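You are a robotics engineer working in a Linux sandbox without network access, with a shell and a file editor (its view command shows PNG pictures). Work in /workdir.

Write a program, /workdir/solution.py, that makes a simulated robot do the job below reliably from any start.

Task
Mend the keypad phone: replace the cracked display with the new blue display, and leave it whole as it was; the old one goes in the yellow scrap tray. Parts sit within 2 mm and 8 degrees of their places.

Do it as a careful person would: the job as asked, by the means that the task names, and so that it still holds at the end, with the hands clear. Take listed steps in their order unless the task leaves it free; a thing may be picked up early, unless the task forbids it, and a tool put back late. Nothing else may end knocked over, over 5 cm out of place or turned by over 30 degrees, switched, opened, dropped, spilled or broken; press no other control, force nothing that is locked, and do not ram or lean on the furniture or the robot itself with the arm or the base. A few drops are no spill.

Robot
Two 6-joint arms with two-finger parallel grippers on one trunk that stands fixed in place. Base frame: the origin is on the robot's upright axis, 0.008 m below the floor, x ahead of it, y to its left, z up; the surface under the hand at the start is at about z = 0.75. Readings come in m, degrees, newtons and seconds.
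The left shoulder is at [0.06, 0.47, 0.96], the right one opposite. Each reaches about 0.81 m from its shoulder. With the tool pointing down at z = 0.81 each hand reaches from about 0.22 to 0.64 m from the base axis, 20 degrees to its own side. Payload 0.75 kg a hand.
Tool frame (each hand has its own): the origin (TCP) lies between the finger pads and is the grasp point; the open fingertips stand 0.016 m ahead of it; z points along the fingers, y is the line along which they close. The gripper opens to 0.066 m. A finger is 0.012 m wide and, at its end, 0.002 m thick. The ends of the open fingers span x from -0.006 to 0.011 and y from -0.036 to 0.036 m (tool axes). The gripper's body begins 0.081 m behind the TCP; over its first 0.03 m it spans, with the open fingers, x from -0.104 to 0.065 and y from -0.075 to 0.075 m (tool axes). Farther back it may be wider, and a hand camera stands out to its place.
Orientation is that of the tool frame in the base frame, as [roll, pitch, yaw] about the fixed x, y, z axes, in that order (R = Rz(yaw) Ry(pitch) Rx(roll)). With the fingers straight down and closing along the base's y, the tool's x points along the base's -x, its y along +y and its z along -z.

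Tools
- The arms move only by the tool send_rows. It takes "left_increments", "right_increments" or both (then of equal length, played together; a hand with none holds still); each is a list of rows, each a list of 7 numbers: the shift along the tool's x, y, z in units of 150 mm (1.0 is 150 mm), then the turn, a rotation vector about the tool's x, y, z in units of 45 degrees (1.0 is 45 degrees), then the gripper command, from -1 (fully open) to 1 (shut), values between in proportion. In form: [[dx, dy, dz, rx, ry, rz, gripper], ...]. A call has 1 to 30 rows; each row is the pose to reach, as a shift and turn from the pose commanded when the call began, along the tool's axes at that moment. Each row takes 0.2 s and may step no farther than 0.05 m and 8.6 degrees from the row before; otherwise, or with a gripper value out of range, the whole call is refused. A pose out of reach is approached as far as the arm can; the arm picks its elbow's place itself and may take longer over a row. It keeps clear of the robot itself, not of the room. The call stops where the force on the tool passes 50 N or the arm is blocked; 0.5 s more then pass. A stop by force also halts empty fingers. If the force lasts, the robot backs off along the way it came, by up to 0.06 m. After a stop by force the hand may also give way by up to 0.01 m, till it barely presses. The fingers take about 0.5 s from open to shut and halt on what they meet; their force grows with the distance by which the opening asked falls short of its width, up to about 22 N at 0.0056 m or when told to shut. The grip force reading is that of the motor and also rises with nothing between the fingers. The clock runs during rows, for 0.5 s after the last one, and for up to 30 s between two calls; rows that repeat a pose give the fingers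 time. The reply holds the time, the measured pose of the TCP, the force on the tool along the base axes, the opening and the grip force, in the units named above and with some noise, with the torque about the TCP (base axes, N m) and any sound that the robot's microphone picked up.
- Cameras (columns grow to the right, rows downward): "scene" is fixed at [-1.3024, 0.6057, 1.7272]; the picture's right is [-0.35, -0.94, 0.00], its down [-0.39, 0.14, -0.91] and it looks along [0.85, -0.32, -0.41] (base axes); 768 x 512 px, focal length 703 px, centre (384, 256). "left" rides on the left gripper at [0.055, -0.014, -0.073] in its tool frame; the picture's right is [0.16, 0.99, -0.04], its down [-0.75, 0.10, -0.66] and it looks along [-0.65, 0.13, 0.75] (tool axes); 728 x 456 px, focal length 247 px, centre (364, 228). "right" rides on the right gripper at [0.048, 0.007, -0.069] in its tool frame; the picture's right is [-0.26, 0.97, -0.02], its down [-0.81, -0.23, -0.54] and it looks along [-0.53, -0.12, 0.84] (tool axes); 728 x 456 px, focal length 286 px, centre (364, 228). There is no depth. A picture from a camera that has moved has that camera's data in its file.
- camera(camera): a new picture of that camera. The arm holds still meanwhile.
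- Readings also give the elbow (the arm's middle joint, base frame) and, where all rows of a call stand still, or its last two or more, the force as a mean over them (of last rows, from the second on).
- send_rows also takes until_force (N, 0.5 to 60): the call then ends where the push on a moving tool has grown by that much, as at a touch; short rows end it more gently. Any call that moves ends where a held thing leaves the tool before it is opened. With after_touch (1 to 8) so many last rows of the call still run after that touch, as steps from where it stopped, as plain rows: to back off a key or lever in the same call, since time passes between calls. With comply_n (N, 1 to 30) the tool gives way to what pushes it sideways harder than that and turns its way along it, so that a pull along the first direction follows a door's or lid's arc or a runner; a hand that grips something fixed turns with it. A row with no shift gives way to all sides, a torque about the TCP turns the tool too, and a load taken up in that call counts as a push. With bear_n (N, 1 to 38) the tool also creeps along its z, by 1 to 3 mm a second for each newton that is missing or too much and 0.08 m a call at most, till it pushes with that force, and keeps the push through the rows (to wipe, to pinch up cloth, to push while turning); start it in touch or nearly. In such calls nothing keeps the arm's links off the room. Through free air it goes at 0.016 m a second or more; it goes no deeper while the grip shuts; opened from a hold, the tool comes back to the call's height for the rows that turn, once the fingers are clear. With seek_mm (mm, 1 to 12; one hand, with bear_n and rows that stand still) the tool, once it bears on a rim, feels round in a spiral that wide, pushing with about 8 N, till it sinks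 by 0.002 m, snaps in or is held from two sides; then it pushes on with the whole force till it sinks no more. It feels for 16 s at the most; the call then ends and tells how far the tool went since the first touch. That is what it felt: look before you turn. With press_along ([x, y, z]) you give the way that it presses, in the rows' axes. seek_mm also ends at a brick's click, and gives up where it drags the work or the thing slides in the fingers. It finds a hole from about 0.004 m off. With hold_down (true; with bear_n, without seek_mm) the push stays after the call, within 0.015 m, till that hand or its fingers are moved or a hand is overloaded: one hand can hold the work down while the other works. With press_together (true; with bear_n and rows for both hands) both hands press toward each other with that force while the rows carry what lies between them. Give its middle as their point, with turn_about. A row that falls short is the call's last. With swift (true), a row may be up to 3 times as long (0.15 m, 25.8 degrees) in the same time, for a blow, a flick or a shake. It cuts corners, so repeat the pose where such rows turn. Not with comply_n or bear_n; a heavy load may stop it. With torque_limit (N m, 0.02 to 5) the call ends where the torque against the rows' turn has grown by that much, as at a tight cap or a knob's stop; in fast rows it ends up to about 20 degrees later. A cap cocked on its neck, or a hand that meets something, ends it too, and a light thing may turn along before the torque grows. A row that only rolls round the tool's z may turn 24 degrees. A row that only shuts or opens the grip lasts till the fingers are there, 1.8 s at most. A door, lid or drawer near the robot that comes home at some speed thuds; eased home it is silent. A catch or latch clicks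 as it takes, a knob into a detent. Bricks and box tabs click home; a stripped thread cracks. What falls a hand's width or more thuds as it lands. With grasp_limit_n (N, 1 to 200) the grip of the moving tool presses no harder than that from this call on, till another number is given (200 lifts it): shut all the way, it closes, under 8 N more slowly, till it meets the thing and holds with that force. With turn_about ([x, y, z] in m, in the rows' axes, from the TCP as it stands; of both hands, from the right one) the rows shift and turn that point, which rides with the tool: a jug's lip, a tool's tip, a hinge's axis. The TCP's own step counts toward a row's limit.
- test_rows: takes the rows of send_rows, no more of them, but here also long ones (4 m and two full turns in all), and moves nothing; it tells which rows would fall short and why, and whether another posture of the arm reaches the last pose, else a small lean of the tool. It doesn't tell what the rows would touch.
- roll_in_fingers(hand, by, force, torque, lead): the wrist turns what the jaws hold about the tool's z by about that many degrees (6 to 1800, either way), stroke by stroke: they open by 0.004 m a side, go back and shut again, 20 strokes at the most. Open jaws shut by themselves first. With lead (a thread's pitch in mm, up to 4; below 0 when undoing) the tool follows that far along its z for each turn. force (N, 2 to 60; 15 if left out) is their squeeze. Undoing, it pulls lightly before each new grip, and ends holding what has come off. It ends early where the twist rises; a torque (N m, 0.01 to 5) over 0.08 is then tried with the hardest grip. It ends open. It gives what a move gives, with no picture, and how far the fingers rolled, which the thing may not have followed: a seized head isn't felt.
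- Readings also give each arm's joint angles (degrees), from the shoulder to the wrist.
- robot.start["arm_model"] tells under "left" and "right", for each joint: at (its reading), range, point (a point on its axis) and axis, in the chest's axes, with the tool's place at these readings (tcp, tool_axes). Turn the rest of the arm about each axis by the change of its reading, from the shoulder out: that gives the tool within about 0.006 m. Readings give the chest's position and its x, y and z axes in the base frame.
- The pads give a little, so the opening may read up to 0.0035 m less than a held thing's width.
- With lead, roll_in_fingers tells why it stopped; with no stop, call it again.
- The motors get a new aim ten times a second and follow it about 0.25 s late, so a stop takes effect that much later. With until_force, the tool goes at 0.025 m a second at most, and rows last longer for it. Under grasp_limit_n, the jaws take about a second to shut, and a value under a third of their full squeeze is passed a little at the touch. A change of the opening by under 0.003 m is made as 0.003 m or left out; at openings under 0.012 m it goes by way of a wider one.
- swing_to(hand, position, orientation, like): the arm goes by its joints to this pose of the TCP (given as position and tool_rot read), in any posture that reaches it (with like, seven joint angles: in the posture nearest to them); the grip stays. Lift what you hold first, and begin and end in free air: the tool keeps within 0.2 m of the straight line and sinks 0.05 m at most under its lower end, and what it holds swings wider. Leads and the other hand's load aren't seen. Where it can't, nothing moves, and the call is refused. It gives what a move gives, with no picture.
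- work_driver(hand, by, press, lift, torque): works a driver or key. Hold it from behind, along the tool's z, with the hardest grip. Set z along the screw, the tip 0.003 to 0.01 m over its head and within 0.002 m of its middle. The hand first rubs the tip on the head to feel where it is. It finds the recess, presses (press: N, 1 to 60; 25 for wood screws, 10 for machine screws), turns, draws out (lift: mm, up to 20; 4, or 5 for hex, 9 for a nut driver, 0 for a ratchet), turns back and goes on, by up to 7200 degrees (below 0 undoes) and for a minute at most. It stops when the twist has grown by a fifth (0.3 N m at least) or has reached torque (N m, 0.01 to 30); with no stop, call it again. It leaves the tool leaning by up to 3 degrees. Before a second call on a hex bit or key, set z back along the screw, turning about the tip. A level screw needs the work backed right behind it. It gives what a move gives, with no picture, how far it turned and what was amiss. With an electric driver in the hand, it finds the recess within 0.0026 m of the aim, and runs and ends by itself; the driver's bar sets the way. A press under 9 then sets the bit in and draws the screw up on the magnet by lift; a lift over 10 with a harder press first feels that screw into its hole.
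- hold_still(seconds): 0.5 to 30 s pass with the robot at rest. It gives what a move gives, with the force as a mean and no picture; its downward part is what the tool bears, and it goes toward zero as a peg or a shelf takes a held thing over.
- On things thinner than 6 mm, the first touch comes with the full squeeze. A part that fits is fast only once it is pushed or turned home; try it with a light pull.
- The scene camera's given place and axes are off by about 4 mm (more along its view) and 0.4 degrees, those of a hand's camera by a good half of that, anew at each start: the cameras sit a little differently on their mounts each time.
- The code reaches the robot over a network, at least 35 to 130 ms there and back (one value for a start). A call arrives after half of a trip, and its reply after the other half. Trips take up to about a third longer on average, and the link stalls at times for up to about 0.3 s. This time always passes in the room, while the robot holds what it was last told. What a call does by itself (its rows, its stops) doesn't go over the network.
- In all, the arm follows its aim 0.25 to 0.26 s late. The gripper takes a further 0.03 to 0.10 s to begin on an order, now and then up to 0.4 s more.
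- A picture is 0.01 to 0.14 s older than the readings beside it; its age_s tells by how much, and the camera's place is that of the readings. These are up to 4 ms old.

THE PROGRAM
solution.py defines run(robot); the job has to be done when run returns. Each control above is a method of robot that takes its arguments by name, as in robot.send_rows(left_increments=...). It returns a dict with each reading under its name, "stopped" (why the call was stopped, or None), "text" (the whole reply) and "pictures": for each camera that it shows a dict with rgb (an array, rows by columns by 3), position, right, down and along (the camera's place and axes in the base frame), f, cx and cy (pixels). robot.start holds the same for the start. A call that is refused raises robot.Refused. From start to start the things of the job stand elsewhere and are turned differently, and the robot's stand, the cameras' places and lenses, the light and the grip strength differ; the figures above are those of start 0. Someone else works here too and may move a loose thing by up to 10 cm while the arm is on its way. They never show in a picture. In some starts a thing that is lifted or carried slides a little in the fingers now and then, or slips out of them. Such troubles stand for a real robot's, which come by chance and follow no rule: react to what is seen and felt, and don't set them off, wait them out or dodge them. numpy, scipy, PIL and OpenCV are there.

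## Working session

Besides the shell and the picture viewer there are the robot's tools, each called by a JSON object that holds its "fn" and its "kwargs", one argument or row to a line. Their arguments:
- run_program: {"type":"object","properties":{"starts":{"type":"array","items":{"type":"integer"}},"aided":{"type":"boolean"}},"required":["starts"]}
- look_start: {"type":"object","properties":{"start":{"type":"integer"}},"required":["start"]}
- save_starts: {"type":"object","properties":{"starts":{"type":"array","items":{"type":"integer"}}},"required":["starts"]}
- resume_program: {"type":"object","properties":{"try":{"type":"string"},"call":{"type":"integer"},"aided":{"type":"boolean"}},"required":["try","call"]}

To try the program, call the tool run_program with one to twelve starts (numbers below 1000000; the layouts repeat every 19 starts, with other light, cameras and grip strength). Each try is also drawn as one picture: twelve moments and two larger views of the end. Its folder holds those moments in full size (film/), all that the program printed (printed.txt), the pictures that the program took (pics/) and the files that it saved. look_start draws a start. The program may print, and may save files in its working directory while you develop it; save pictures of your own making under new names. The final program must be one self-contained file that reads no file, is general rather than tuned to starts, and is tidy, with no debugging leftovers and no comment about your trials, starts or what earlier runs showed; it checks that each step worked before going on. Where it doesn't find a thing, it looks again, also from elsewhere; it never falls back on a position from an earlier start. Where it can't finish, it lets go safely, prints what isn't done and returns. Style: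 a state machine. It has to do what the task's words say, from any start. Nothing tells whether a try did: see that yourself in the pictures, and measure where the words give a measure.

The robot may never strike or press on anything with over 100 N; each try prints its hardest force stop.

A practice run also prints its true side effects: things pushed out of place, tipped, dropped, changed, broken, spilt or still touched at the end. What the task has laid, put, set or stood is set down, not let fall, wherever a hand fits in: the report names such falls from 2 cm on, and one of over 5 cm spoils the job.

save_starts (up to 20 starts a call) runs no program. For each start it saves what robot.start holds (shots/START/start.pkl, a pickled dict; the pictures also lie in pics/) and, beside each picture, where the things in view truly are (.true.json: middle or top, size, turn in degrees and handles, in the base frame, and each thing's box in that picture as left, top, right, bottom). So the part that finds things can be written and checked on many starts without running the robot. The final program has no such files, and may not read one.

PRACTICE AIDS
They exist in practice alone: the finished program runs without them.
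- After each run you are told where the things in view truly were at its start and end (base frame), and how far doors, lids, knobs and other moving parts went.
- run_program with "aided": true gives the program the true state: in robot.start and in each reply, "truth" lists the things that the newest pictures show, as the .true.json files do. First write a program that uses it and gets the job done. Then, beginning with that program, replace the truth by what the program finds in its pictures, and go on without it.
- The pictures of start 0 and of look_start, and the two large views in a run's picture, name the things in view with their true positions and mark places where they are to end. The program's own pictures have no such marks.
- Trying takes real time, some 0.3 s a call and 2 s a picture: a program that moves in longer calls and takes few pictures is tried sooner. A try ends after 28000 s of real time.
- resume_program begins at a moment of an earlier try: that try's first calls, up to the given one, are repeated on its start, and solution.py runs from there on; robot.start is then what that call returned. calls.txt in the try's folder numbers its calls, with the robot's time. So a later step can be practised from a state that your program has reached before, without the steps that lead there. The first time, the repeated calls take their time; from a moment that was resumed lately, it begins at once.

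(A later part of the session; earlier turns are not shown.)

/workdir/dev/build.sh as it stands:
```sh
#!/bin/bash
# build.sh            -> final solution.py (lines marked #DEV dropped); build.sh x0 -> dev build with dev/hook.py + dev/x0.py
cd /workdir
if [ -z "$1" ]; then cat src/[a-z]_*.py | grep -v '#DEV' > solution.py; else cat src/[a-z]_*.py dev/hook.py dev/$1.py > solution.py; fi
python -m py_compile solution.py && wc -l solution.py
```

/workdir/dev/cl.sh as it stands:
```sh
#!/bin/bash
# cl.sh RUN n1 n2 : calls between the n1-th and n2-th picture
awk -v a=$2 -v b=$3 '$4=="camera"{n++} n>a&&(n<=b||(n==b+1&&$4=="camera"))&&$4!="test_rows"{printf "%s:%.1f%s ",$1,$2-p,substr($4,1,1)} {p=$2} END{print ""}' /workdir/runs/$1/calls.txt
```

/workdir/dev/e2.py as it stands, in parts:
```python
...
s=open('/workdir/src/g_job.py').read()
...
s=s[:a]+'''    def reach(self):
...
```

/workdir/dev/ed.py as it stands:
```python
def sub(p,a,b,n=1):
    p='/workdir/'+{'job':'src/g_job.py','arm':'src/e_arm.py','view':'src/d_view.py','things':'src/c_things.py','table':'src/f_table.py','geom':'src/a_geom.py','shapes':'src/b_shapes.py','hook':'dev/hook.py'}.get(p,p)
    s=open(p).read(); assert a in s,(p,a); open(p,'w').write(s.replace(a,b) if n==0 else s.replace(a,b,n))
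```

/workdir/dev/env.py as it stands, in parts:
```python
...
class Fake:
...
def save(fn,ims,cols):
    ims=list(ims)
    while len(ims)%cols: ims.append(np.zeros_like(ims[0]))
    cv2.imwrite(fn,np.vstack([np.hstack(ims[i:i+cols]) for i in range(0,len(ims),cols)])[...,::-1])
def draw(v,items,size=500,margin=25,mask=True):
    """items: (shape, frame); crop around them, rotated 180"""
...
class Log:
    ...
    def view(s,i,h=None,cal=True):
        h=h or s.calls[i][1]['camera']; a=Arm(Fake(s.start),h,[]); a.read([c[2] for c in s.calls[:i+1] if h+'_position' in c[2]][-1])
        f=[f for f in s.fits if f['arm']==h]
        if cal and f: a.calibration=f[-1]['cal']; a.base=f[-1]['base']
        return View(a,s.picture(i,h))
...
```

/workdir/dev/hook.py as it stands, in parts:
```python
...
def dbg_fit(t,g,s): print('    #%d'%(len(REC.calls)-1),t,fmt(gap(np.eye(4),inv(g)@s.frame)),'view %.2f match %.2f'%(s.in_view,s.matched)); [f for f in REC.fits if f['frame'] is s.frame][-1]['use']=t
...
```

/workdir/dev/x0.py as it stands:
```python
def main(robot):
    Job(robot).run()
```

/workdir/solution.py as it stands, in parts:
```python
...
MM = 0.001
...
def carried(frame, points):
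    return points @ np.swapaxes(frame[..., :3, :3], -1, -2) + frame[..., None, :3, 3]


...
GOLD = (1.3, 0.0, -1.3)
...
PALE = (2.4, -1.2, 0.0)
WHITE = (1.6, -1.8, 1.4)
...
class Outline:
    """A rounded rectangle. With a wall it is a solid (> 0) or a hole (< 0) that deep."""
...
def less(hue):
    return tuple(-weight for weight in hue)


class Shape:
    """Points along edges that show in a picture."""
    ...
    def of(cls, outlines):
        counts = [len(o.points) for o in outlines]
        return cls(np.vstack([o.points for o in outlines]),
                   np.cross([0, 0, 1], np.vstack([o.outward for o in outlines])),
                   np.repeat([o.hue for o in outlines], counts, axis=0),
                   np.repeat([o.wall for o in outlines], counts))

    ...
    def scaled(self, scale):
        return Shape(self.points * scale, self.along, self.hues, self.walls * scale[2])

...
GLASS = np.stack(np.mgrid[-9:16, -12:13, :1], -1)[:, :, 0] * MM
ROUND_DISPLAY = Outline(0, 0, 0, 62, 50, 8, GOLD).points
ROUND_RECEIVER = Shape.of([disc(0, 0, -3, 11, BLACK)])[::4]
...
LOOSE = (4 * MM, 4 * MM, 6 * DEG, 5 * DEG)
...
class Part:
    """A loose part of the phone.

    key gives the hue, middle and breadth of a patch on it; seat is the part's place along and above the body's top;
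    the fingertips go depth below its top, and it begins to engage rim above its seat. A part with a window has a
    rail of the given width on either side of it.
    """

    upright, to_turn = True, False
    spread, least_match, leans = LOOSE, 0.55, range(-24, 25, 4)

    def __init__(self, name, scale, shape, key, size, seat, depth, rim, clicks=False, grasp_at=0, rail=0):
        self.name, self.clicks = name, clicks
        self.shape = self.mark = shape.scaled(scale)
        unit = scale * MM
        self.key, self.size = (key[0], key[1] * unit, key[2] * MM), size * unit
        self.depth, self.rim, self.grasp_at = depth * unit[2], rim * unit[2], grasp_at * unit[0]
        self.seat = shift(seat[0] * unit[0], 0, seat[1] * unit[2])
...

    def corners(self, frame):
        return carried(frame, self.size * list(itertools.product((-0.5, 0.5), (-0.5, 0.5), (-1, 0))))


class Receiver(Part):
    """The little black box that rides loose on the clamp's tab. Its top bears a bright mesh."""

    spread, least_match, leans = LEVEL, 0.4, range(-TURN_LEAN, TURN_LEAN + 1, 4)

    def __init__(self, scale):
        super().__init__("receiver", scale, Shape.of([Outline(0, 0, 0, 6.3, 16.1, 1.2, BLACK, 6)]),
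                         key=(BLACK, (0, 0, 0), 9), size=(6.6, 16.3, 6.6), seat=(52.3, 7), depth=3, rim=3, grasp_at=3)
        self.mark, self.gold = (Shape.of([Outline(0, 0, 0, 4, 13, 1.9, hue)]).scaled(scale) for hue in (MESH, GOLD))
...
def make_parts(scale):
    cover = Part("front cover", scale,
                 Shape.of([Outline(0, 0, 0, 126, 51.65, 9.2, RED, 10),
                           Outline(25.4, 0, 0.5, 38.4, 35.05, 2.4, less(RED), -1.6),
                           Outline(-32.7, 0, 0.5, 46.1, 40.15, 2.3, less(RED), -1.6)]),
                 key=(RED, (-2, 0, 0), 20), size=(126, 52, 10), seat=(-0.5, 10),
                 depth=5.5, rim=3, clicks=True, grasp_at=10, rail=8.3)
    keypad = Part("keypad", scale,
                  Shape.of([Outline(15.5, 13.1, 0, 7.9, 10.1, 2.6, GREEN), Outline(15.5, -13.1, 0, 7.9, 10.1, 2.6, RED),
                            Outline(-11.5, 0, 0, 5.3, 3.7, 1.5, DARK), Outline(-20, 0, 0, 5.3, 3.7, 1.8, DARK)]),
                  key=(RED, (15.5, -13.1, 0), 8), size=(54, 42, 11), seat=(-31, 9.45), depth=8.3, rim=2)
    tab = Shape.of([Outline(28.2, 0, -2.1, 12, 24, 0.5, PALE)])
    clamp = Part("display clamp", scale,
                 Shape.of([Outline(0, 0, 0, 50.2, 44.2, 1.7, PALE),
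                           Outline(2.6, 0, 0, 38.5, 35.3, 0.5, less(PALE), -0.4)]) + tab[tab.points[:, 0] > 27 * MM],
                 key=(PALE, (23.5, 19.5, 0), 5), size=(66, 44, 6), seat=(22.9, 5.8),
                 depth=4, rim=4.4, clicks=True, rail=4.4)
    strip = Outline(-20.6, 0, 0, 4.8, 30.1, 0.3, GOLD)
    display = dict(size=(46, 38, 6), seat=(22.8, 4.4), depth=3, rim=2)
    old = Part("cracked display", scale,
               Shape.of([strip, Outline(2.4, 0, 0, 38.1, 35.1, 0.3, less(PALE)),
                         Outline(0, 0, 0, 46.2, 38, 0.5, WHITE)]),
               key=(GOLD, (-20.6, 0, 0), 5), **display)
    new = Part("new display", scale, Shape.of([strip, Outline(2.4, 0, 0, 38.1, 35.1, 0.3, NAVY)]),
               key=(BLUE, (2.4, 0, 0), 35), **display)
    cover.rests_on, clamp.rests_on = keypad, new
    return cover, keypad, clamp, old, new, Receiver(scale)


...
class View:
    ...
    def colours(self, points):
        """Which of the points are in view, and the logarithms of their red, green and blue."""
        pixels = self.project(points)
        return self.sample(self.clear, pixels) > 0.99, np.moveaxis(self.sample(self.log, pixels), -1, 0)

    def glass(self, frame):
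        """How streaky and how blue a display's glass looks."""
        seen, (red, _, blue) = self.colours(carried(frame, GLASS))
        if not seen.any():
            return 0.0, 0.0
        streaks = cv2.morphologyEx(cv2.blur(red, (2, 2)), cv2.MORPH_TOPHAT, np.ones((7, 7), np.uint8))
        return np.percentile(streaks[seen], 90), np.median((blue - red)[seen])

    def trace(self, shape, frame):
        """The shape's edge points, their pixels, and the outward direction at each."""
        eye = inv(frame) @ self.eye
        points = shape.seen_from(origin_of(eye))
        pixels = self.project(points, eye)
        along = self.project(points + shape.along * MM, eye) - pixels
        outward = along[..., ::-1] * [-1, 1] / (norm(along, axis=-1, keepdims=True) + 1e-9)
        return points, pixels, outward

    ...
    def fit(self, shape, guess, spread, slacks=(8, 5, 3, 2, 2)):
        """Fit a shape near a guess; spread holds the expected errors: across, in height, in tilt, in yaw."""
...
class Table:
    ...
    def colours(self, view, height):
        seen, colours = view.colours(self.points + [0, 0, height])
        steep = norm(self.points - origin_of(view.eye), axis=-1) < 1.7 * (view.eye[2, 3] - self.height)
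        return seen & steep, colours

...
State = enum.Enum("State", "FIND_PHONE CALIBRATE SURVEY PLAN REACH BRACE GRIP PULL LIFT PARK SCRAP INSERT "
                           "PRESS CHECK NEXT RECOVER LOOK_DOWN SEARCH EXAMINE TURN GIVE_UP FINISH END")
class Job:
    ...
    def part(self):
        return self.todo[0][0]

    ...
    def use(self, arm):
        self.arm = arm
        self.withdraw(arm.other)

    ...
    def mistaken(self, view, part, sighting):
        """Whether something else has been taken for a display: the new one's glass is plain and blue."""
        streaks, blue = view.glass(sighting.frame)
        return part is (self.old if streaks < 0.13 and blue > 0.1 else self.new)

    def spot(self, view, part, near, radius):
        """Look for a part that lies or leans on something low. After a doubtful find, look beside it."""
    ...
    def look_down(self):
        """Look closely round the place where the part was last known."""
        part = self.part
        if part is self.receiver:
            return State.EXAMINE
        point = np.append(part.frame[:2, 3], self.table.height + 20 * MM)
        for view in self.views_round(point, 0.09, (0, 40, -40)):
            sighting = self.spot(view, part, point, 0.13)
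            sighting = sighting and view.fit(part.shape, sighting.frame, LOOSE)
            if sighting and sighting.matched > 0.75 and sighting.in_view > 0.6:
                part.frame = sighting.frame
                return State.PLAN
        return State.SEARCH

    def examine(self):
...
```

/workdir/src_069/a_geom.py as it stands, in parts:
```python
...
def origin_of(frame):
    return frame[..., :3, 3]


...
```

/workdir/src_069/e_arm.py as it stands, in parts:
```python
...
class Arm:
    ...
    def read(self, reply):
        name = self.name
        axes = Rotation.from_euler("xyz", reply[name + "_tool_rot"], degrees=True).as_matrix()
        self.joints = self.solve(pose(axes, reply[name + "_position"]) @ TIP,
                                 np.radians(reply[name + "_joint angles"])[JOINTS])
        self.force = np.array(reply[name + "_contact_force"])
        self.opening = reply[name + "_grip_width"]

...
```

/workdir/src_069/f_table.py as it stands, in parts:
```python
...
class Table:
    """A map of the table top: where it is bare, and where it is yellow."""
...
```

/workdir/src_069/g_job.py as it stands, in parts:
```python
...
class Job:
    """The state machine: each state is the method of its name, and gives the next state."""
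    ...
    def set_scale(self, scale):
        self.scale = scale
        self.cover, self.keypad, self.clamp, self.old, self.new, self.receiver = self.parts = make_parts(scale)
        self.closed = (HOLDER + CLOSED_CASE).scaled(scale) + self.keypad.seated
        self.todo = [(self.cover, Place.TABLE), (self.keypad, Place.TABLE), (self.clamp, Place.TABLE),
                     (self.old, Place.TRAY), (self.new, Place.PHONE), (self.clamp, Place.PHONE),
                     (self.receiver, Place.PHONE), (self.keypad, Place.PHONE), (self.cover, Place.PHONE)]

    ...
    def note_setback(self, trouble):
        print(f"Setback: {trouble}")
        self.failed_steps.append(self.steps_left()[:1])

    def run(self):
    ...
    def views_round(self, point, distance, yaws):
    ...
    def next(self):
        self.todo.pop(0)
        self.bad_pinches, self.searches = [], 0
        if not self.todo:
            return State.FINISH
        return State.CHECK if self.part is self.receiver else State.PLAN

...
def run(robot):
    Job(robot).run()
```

```bash
cd /workdir/dev && cat > _e.py <<'EOF'
from ed import sub
sub('things','''ROUND_DISPLAY =''','''DISPLAY_BACK = np.mgrid[-20:21:2, -16:17:2, :1].reshape(3, -1).T * MM
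ROUND_DISPLAY =''')
sub('things','''    upright, to_turn = True, False
''','''    upright, to_turn, face_down = True, False, False
''')
sub('things','''class Receiver(Part):''','''class CrackedDisplay(Part):
    """It is scrap, so it may as well be taken by its plain white back."""

    def __init__(self, scale, front, **measures):
        super().__init__("cracked display", scale, front, key=(GOLD, (-20.6, 0, 0), 5), **measures)
        back = Shape.of([Outline(0, 0, 0, 46.2, 38, 0.5, WHITE, 5)]).scaled(scale)
        self.hidden = back, (WHITE, np.zeros(3), 38 * MM)

    def faces(self):
        for _ in range(2):
            yield self.shape
            (self.shape, self.key), self.hidden = self.hidden, (self.shape, self.key)
            self.face_down = not self.face_down


class Receiver(Part):''')
sub('things','''    def corners(self, frame):''','''    def faces(self):
        """Go in turn by each face that the part is known by; the one at which the caller stops stays in use."""
        yield self.shape

    def corners(self, frame):''')
sub('things','''    old = Part("cracked display", scale,
               Shape.of([strip, Outline(2.4, 0, 0, 38.1, 35.1, 0.3, less(PALE)),
                         Outline(0, 0, 0, 46.2, 38, 0.5, WHITE)]),
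               key=(GOLD, (-20.6, 0, 0), 5), **display)
''','''    old = CrackedDisplay(scale, Shape.of([strip, Outline(2.4, 0, 0, 38.1, 35.1, 0.3, less(PALE)),
                                          Outline(0, 0, 0, 46.2, 38, 0.5, WHITE)]), **display)
''')
sub('view','''    def trace(self, shape, frame):''','''    def plain(self, points):
        """Whether all these points have about the same colour."""
        seen, (_, _, blue) = self.colours(points)
        return seen.any() and np.ptp(np.percentile(blue[seen], (4, 96))) < 0.25

    def trace(self, shape, frame):''')
sub('job','''        streaks, blue = view.glass(sighting.frame)
''','''        if part.face_down:
            return not view.plain(carried(sighting.frame, DISPLAY_BACK * self.scale))
        streaks, blue = view.glass(sighting.frame)
''')
sub('job','''            sighting = self.spot(view, part, point, 0.13)
            sighting = sighting and view.fit(part.shape, sighting.frame, LOOSE)
            if sighting: dbg_fit('down', part.frame, sighting)  #DEV
            if sighting and sighting.matched > 0.75 and sighting.in_view > 0.6:
                part.frame = sighting.frame
                return State.PLAN
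''','''            for face in part.faces():
                sighting = self.spot(view, part, point, 0.13)
                sighting = sighting and view.fit(face, sighting.frame, LOOSE)
                if sighting: dbg_fit('down', part.frame, sighting)  #DEV
                if sighting and sighting.matched > 0.75 and sighting.in_view > 0.6:
                    part.frame = sighting.frame
                    return State.PLAN
''')
EOF
python _e.py && cd .. && dev/build.sh x0; cat dev/env.py dev/ev.sh dev/t79.py
```

```text
1796 solution.py
import glob, pickle, json, time, sys, numpy as np, cv2
np.set_printoptions(precision=3, suppress=True, linewidth=200)
for _f in sorted(glob.glob('/workdir/src/[a-y]_*.py')): exec(compile(open(_f).read(),_f,'exec'))
class Fake:
    class Refused(Exception): pass
    def __init__(s,start): s.start=start
    def test_rows(s,**k): return {'text':'every row is in reach'}
def save(fn,ims,cols):
    ims=list(ims)
    while len(ims)%cols: ims.append(np.zeros_like(ims[0]))
    cv2.imwrite(fn,np.vstack([np.hstack(ims[i:i+cols]) for i in range(0,len(ims),cols)])[...,::-1])
def draw(v,items,size=500,margin=25,mask=True):
    """items: (shape, frame); crop around them, rotated 180"""
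    P=[v.trace(s,f)[1] for s,f in items]; A=np.clip(np.vstack(P),0,[727,455]) if P else np.array([[150,0],[600,450]])
    c=(A.min(0)+A.max(0))/2; h=(A.max(0)-A.min(0)).max()/2+margin; k=size/2/h
    M=np.array([[-k,0,size/2+k*c[0]],[0,-k,size/2+k*c[1]]])
    im=255*(v.rgb/255)**0.75
    if mask: im[...,2]+=(1-v.clear)*50
    im=cv2.warpAffine(np.clip(im,0,255).astype(np.uint8),M,(size,size),flags=cv2.INTER_CUBIC)
    for p,col in zip(P,[(0,255,255),(255,0,255),(255,255,0),(0,0,255)]*3):
        for q in p@M[:,:2].T+M[:,2]:
            if abs(q).max()<3000: cv2.circle(im,(int(q[0]*16),int(q[1]*16)),14,col,-1,cv2.LINE_AA,4)
    return im
def label(im,t): cv2.putText(im,t,(3,14),0,0.5,(255,255,0),1,cv2.LINE_AA); return im
def shot(s):
    d=pickle.load(open(f'/workdir/shots/{s}/start.pkl','rb')); T={}
    for f in glob.glob(f'/workdir/shots/{s}/pics/*.true.json'):
        j=json.load(open(f)); j=j if isinstance(j,list) else [v for v in j.values() if isinstance(v,list)][0]
        for t in j: T[t['name']]=t
    return d,T
def fmt(g): return ' '.join(f'{x:6.2f}' for x in np.r_[g[:3]/MM,g[3:]/DEG])
class Log:
    def __init__(s,run):
        s.dir=glob.glob(f'/workdir/runs/{run}')[0]; s.d=pickle.load(open(s.dir+'/log.pkl','rb')); s.calls=s.d['calls']; s.fits=s.d['fits']; s.start=s.calls[0][2]
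        s.cams=[i for i,c in enumerate(s.calls) if c[0]=='camera']
    def file(s,i,h):
        fs=sorted([f for f in glob.glob(s.dir+'/pics/*.png') if '/000_' not in f],key=lambda f:int(f.split('/')[-1].split('_')[0]))
        return fs[s.cams.index(i)-len(s.cams)] if i else f'{s.dir}/pics/000_{h}.png'
    def picture(s,i,h):
        p=dict(s.calls[i][2]['pictures'][h]); p['rgb']=cv2.imread(s.file(i,h))[...,::-1]; return p
    def view(s,i,h=None,cal=True):
        h=h or s.calls[i][1]['camera']; a=Arm(Fake(s.start),h,[]); a.read([c[2] for c in s.calls[:i+1] if h+'_position' in c[2]][-1])
        f=[f for f in s.fits if f['arm']==h]
        if cal and f: a.calibration=f[-1]['cal']; a.base=f[-1]['base']
        return View(a,s.picture(i,h))
    def fitview(s,f):
        v=s.view(f['call'],f['arm']); v.arm.calibration=f['cal']; v.arm.base=f['base']; v.refresh(); return v,Shape(*[np.float64(x) for x in f['shape']])
    def truth(s,i):
        T={}
        for c in s.calls[:i+1]:
            if c[2].get('pictures'):
                for t in c[2].get('truth') or []: T[t['name']]=t
        return T
def joints_log(L,h):
    a=Arm(Fake(L.start),h,[]); T=a.forward(a.joints); aim=a.joints; out=[]
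    for i,(n,kw,rep) in enumerate(L.calls):
        if n!='send_rows' or h+'_increments' not in kw: continue
        r=np.array(kw[h+'_increments'][-1]); T=T@pose(rotation(r[3:6]*45*DEG),r[:3]*0.15); q0=a.joints; a.read(rep); aim=a.solve(T,a.joints)
        out.append((i,a.joints/DEG,(a.joints-q0)/DEG,(aim-a.joints)/DEG,a.force,len(kw[h+'_increments'])))
    return out
#!/bin/bash
# ev.sh RUN_startS from to : main events
grep "^#\|DROP\|Setback\|test \|heard\|peck\|push\|press \|check\|held\|take\|down \|width\|helper\|apart\|close\|truth\|glass\|blot\|mesh\|spot\|cost\|touch" /workdir/runs/$1/dev.txt | awk -v a=$2 -v b=$3 '/^#/{n=substr($1,2)+0} n>=a && n<=b' | cut -c1-125
# all logged LOOK_DOWN views: what does spot() give now?
import os; os.environ['OMP_NUM_THREADS']=os.environ['OPENBLAS_NUM_THREADS']='1'
exec(open('/workdir/dev/env.py').read())
import multiprocessing as mp, builtins
cv2.setNumThreads(1)
def print(*a,**k): pass
def one(r):
    L=Log(r); S=L.d['snaps']; out=[]
    for i in L.cams:
        ks=[c for c in S if c<i]
        if not ks or S[max(ks)]['state']!='LOOK_DOWN': continue
        j=S[max(ks)]['job']; k=j['todo'][0][0][1]
        if k==5 or len(out)>11: continue
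        J=Job(Fake(L.start)); J.set_scale(j['scale']); J.table=Table(j['table'][1]); part=J.parts[k]
        name=['red front','white keypad','clamp','cracked','new'][k]; t=[t for n,t in L.truth(i).items() if name in n][0]
        off=origin_of(j['phone'])[:2]-L.truth(i)['keypad phone body']['centre'][:2]
        v=L.view(i); s=J.spot(v,part,origin_of(S[max(ks)]['parts'][k]['frame']),0.13); s=s and v.fit(part.shape,s.frame,LOOSE)
        ok=bool(s and s.matched>0.75 and s.in_view>0.6)
        out.append(name[:3]+('-' if not ok else '+' if norm(origin_of(s.frame)[:2]-off-t['centre'][:2])<0.012 else 'WRONG%d'%i)+(str(t['tilt']) if t['tilt']>5 else ''))
    return r[:3]+':'+r[9:]+' '+' '.join(out)
runs=[f.split('/')[-2] for f in sorted(glob.glob('/workdir/runs/0[56][0-9]_start*/dev.txt')) if 'LOOK_DOWN' in open(f).read() and '054' not in f]
with mp.Pool(2) as p: builtins.print(' | '.join(p.map(one,runs,1)))
```

{"fn": "run_program", "kwargs": {
  "starts": [1023],
  "aided": true
}}

```text
start 1023: the program ran to its end; ended at 882 s after 1233 calls; force stops 0; side effects: none; picture: runs/070_start1023/film.png
truly, at the start (base frame, m): new blue display middle [0.477, -0.081, 0.674], turned 42.0 degrees; white keypad middle [0.406, 0.079, 0.679], turned -90.0 degrees; keypad phone body middle [0.435, 0.079, 0.673], turned -90.0 degrees; red front cover middle [0.435, 0.079, 0.68], turned -90.0 degrees; cracked display middle [0.457, 0.079, 0.678], turned -90.0 degrees; scrap top [0.458, 0.22, 0.664], turned -97.0 degrees; yellow scrap tray middle [0.458, 0.22, 0.67], turned -97.0 degrees; brass thumb nut middle [0.394, 0.399, 0.675], turned -80.0 degrees; spare part board middle [0.482, -0.08, 0.666], turned -122.0 degrees; yellow screen adapter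 middle [0.471, 0.413, 0.677], turned -80.0 degrees; brass thumb nut middle [0.381, 0.471, 0.675], turned -80.0 degrees; fixture parts board middle [0.464, 0.45, 0.666], turned -80.0 degrees; leaflet middle [0.714, 0.193, 0.793], turned -92.0 degrees; blue processor board middle [0.551, 0.428, 0.675], turned -80.0 degrees; red power adapter middle [0.457, 0.485, 0.677], turned -80.0 degrees
truly, at the end (base frame, m): new blue display middle [0.457, 0.079, 0.678], turned -89.0 degrees; white keypad middle [0.406, 0.079, 0.679], turned -89.0 degrees; keypad phone body middle [0.435, 0.079, 0.673], turned -90.0 degrees; steel display clamp middle [0.46, 0.079, 0.679], turned -90.0 degrees; red front cover middle [0.435, 0.079, 0.68], turned -90.0 degrees; cracked display middle [0.46, 0.218, 0.666], turned -100.0 degrees; scrap top [0.458, 0.22, 0.664], turned -97.0 degrees; brass thumb nut middle [0.394, 0.399, 0.675], turned -80.0 degrees; yellow screen adapter middle [0.471, 0.413, 0.677], turned -80.0 degrees; fixture parts board middle [0.464, 0.45, 0.666], turned -80.0 degrees; yellow scrap tray middle [0.458, 0.22, 0.67], turned -97.0 degrees; blue processor board middle [0.551, 0.428, 0.675], turned -80.0 degrees; board test fixture middle [0.458, 0.636, 0.686], turned -90.0 degrees; spare part board middle [0.482, -0.08, 0.666], turned -122.0 degrees
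Setback: the fingers didn't get hold of the keypad
calls 1234 pictures 64 real s 906
```

```bash
cd /workdir && cat dev/resume.py; grep "^#" runs/070_start1023/dev.txt | grep -i "cracked"; dev/cl.sh 069_start1023 35 36; python - <<'EOF'
exec(open('/workdir/dev/env.py').read())
EOF
```

```text
# resume.py RUN CALL [xN] : dev build that restores the Job at that call; dev/xN.py may define exp(J,state)
import sys,pickle,zlib,base64,os
d=pickle.load(open(f'/workdir/runs/{sys.argv[1]}/log.pkl','rb')); c=int(sys.argv[2])
blob=base64.b64encode(zlib.compress(pickle.dumps((d['calls'][0][2],c,d['snaps'][c])))).decode()
body=open(f'/workdir/dev/{sys.argv[3]}.py').read() if len(sys.argv)>3 else 'def exp(J,s): J.run()\n'
open('/workdir/dev/xr.py','w').write(body+f'BLOB={blob!r}\ndef main(robot): exp(*restore(BLOB))\n'); os.system('/workdir/dev/build.sh xr')
#557 PLAN cracked display
#557 REACH cracked display
#581 GRIP cracked display
#583 LIFT cracked display
#603 SCRAP cracked display
#629 NEXT cracked display
535:0.1c 537:2.7s 539:2.8s 541:1.3s 543:0.7s 545:0.7s 547:0.8s 549:0.8s 551:1.5s 553:0.8s 555:0.8s 557:0.7s 559:0.7s 561:0.7s 563:0.7s 565:0.7s 567:1.3s 569:1.9s 571:1.9s 573:1.3s 575:1.8s 576:0.0c 
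```

```bash
cd /workdir && sed -n 566,580p runs/069_start1023/calls.txt | cut -c1-150; cat > dev/xs.py <<'EOF'
def exp(J,s):
    for a in J.arms: a.read(REC.r.start); a.aim=a.joints
    J.note_setback('slip'); J.resumed=State.RECOVER
    global STOP
    STOP=lambda J,s: J.part is J.new
    J.run()
EOF
python dev/resume.py 070_start1023 603 xs
```

```text
566 397.4 s test_rows
567 398.7 s send_rows
568 398.8 s test_rows
569 400.7 s send_rows
570 400.8 s test_rows
571 402.7 s send_rows
572 402.8 s test_rows
573 404.1 s send_rows
574 404.3 s test_rows
575 406.1 s send_rows
576 406.1 s camera
577 409.4 s test_rows
578 411.4 s send_rows
579 411.4 s camera
580 415.7 s test_rows
1802 solution.py
```

{"fn": "resume_program", "kwargs": {
  "try": "069_start1023",
  "call": 569,
  "aided": true
}}

```text
start 1023: the program ran to its end; ended at 471 s after 97 calls; force stops 0; side effects: the hand isn't clear of kp cracked; picture: runs/071_start1023/film.png
truly, at the start (base frame, m): new blue display middle [0.477, -0.081, 0.674], turned 42.0 degrees; white keypad middle [0.406, 0.079, 0.679], turned -90.0 degrees; keypad phone body middle [0.435, 0.079, 0.673], turned -90.0 degrees; red front cover middle [0.435, 0.079, 0.68], turned -90.0 degrees; cracked display middle [0.457, 0.079, 0.678], turned -90.0 degrees; scrap top [0.458, 0.22, 0.664], turned -97.0 degrees; yellow scrap tray middle [0.458, 0.22, 0.67], turned -97.0 degrees; brass thumb nut middle [0.394, 0.399, 0.675], turned -80.0 degrees; spare part board middle [0.482, -0.08, 0.666], turned -122.0 degrees; yellow screen adapter middle [0.471, 0.413, 0.677], turned -80.0 degrees; brass thumb nut middle [0.381, 0.471, 0.675], turned -80.0 degrees; fixture parts board middle [0.464, 0.45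, 0.666], turned -80.0 degrees; leaflet middle [0.714, 0.193, 0.793], turned -92.0 degrees; blue processor board middle [0.551, 0.428, 0.675], turned -80.0 degrees; red power adapter middle [0.457, 0.485, 0.677], turned -80.0 degrees
truly, at the end (base frame, m): new blue display middle [0.477, -0.081, 0.674], turned 42.0 degrees; keypad phone body middle [0.435, 0.079, 0.673], turned -90.0 degrees; red front cover middle [0.342, 0.175, 0.664], turned -89.0 degrees; cracked display middle [0.46, 0.218, 0.666], turned -11.0 degrees; scrap top [0.46, 0.218, 0.664], turned -98.0 degrees; yellow scrap tray middle [0.46, 0.218, 0.67], turned -98.0 degrees; brass thumb nut middle [0.394, 0.399, 0.675], turned -80.0 degrees; yellow screen adapter middle [0.471, 0.413, 0.677], turned -80.0 degrees; fixture parts board middle [0.464, 0.45, 0.666], turned -80.0 degrees; leaflet middle [0.714, 0.193, 0.793], turned -92.0 degrees; spare part board middle [0.482, -0.08, 0.666], turned -122.0 degrees; board test fixture middle [0.458, 0.636, 0.686], turned -90.0 degrees
Setback: slip
Setback: the fingers don't get down beside the cracked display
calls 701 pictures 7 real s 71
```

```bash
cd /workdir && dev/ev.sh 071_start1023 0 2000; cat > dev/t83.py <<'EOF'
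# false finds of the cracked display's back in logged views where it is face up
import os; os.environ['OMP_NUM_THREADS']=os.environ['OPENBLAS_NUM_THREADS']='1'
exec(open('/workdir/dev/env.py').read())
import multiprocessing as mp, builtins
cv2.setNumThreads(1)
def print(*a,**k): pass
def one(r):
    L=Log(r); S=L.d['snaps']; out=[]
    for i in L.cams:
        ks=[c for c in S if c<i]
        if not ks or S[max(ks)]['state']!='LOOK_DOWN' or len(out)>4: continue
        j=S[max(ks)]['job']; k=j['todo'][0][0][1]
        J=Job(Fake(L.start)); J.set_scale(j['scale']); J.table=Table(j['table'][1]); part=J.old
        g=part.faces(); next(g); next(g)
        v=L.view(i); s=J.spot(v,part,origin_of(S[max(ks)]['parts'][k]['frame']),0.13); s=s and v.fit(part.shape,s.frame,LOOSE)
        ok=bool(s and s.matched>0.75 and s.in_view>0.6)
        out.append('FOUND%d'%i if ok else '(%d %.2f)'%(i,s.matched) if s else '-')
    return r[:3]+':'+r[9:]+' '+''.join(out)
runs=[f.split('/')[-2] for f in sorted(glob.glob('/workdir/runs/0[567][0-9]_start*/dev.txt')) if 'LOOK_DOWN' in open(f).read() and '054' not in f]
with mp.Pool(2) as p: builtins.print(' | '.join(p.map(one,runs,1)))
EOF
time python dev/t83.py
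```

```text
Setback: slip
#603 RECOVER cracked display
#605 LOOK_DOWN cracked display
    #610 down [-5.9 -6.0 -51.8 | 1.7 3.5 -4.3] view 1.00 match 1.00
#610 PLAN cracked display
    left cost 0.3 yaw 0 lean 0 State.SCRAP
#610 REACH cracked display
    #615 take [0.6 0.4 -1.7 | -0.1 -0.1 -0.2] view 1.00 match 1.00
    #622 take [-0.1 -0.0 -1.5 | 1.2 2.8 -0.0] view 1.00 match 1.00
Setback: the fingers don't get down beside the cracked display
#632 RECOVER cracked display
#634 PLAN cracked display
    left cost 2.1 yaw 90 lean 0 State.SCRAP
#634 REACH cracked display
    #641 take [-0.0 0.9 0.1 | -2.2 1.3 -0.1] view 1.00 match 1.00
    #648 take [-0.1 0.1 -1.6 | -2.6 0.9 0.0] view 1.00 match 0.97
#658 GRIP cracked display
    width 42.5 for 43.0 [0.4 0.7 0.5 | -0.0 0.3 -0.2]
#660 LIFT cracked display
#666 SCRAP cracked display
    #671 held [0.3 0.8 -0.3 | -1.7 2.3 0.3] view 0.72 match 1.00
    touch [0.7 -1.4 0.3 | -0.5 -0.4 0.1] [ 0.7 -0.4  5.7]
    #700 take [-0.2 -0.1 0.3 | -2.5 0.7 -0.3] view 1.00 match 1.00
      truth cracked display [0.46, 0.218, 0.666] -11.0 180 [0.664, 0.669]
      truth yellow scrap tray [0.46, 0.218, 0.67] -98.0 0 [0.66, 0.681]
#700 NEXT cracked display
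#700 PLAN new display
053:155 - | 053:158 -- | 053:160 --- | 053:161 -- | 053:164 FOUND761 | 053:165 - | 053:166 - | 055:169 (681 0.75) | 055:170 - | 055:171 ----- | 057:179 ----- | 057:180 ---- | 057:181 ----- | 057:182 ---- | 057:183 -- | 057:184 --- | 057:185 -(735 0.72)--FOUND771 | 057:186 ----- | 057:187 FOUND393FOUND396FOUND399FOUND429FOUND432 | 057:188 - | 063:187 --- | 063:22 - | 063:227 -- | 063:281 ----- | 063:298 -- | 068:186 -(1455 0.77)--- | 071:1023 FOUND610
real	4m14.473s
user	7m38.886s
sys	0m29.917s
```

```bash
cd /workdir && cat > dev/t84.py <<'EOF'
exec(open('/workdir/dev/env.py').read())
import builtins
def print(*a,**k): pass
ims=[]
for r,i in (('053_start164',761),('057_start185',771),('055_start169',681),('068_start186',1455),('057_start187',393),('071_start1023',610)):
    L=Log(r); S=L.d['snaps']; c=max(c for c in S if c<i); j=S[c]['job']; k=j['todo'][0][0][1]
    J=Job(Fake(L.start)); J.set_scale(j['scale']); J.table=Table(j['table'][1]); part=J.old
    g=part.faces(); next(g); next(g)
    v=L.view(i); s=J.spot(v,part,origin_of(S[c]['parts'][k]['frame']),0.13); s=v.fit(part.shape,s.frame,LOOSE)
    seen,c=v.colours(carried(s.frame,DISPLAY_BACK*J.scale))
    builtins.print(r,'match %.2f view %.2f'%(s.matched,s.in_view),'ptp %.2f'%np.ptp(np.percentile(c[2][seen],(4,96))),np.exp(np.median(c[:,seen],axis=1))-12,'h %.0f'%((s.frame[2,3]-J.table.height)/MM),np.percentile(v.rgb,99,axis=(0,1)))
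    ims.append(draw(v,[(part.shape,s.frame)],260))
save('tmp/m0.png',ims,3)
EOF
python dev/t84.py
```

```text
053_start164 match 1.00 view 1.00 ptp 0.16 [ 93.    103.139 133.46 ] h 28 [179.385 169.673 156.499]
057_start185 match 0.77 view 0.65 ptp 0.18 [147.857 139.514 123.808] h 36 [201.352 168.409 148.564]
055_start169 match 0.75 view 0.50 ptp 0.14 [137.01  131.654 143.707] h 36 [217.986 195.508 191.126]
068_start186 match 0.77 view 0.55 ptp 0.15 [251.907 236.816 242.507] h 37 [254.661 253.924 247.644]
057_start187 match 0.86 view 0.70 ptp 0.24 [193.27  168.836 146.073] h -1 [254.284 254.752 254.446]
071_start1023 match 1.00 view 1.00 ptp 0.17 [241.561 248.571 232.866] h 9 [220.057 208.251 202.755]
```

View /workdir/tmp/m0.png

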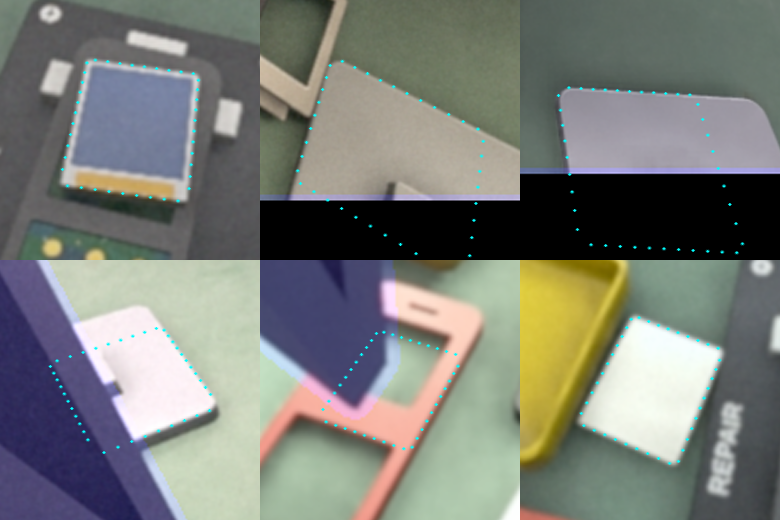

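```bash
cd /workdir/dev && cat > _e.py <<'EOF'
from ed import sub
sub('view','''        """Whether all these points have about the same colour."""
        seen, (_, _, blue) = self.colours(points)
        return seen.any() and np.ptp(np.percentile(blue[seen], (4, 96))) < 0.25
''','''        """Whether these points are in view and all have about the same colour."""
        seen, colours = self.colours(points)
        return seen.mean() > 0.95 and np.ptp(np.percentile(colours[:, seen], (4, 96), axis=1), axis=0).max() < 0.3
''')
sub('job','''        for view in self.views_round(point, 0.09, (0, 40, -40)):
            for face in part.faces():
''','''        for face in part.faces():
            for view in self.views_round(point, 0.09, (0, 40, -40)):
''')
EOF
python _e.py && cd .. && time python dev/t83.py
```

```text
053:155 - | 053:158 -- | 053:160 --- | 053:161 -- | 053:164 - | 053:165 - | 053:166 - | 055:169 - | 055:170 - | 055:171 ----- | 057:179 ----- | 057:180 (629 0.70)--- | 057:181 ----- | 057:182 ---- | 057:183 -- | 057:184 --- | 057:185 ----- | 057:186 ----- | 057:187 (393 0.72)FOUND396FOUND399FOUND429FOUND432 | 057:188 - | 063:187 --- | 063:22 - | 063:227 -- | 063:281 ----- | 063:298 -- | 068:186 ----- | 071:1023 FOUND610
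real	4m12.776s
user	7m35.748s
sys	0m28.625s
```

```bash
cd /workdir && sed -i "s/for r,i in (.*):/for r,i in (('057_start187',396),('057_start187',399),('057_start187',429)):/" dev/t84.py && python dev/t84.py; dev/build.sh && awk 'length>120' solution.py; grep -n "DEV\|dbg\|truth" solution.py
```

```text
057_start187 match 0.93 view 1.00 ptp 0.01 [253.659 254.812 254.769] h 36 [254.523 254.969 254.575]
057_start187 match 0.93 view 1.00 ptp 0.12 [247.815 250.157 250.701] h 33 [251.754 253.842 249.831]
057_start187 match 0.93 view 1.00 ptp 0.13 [235.064 237.257 237.901] h 32 [240.919 243.03  238.196]
1681 solution.py
```

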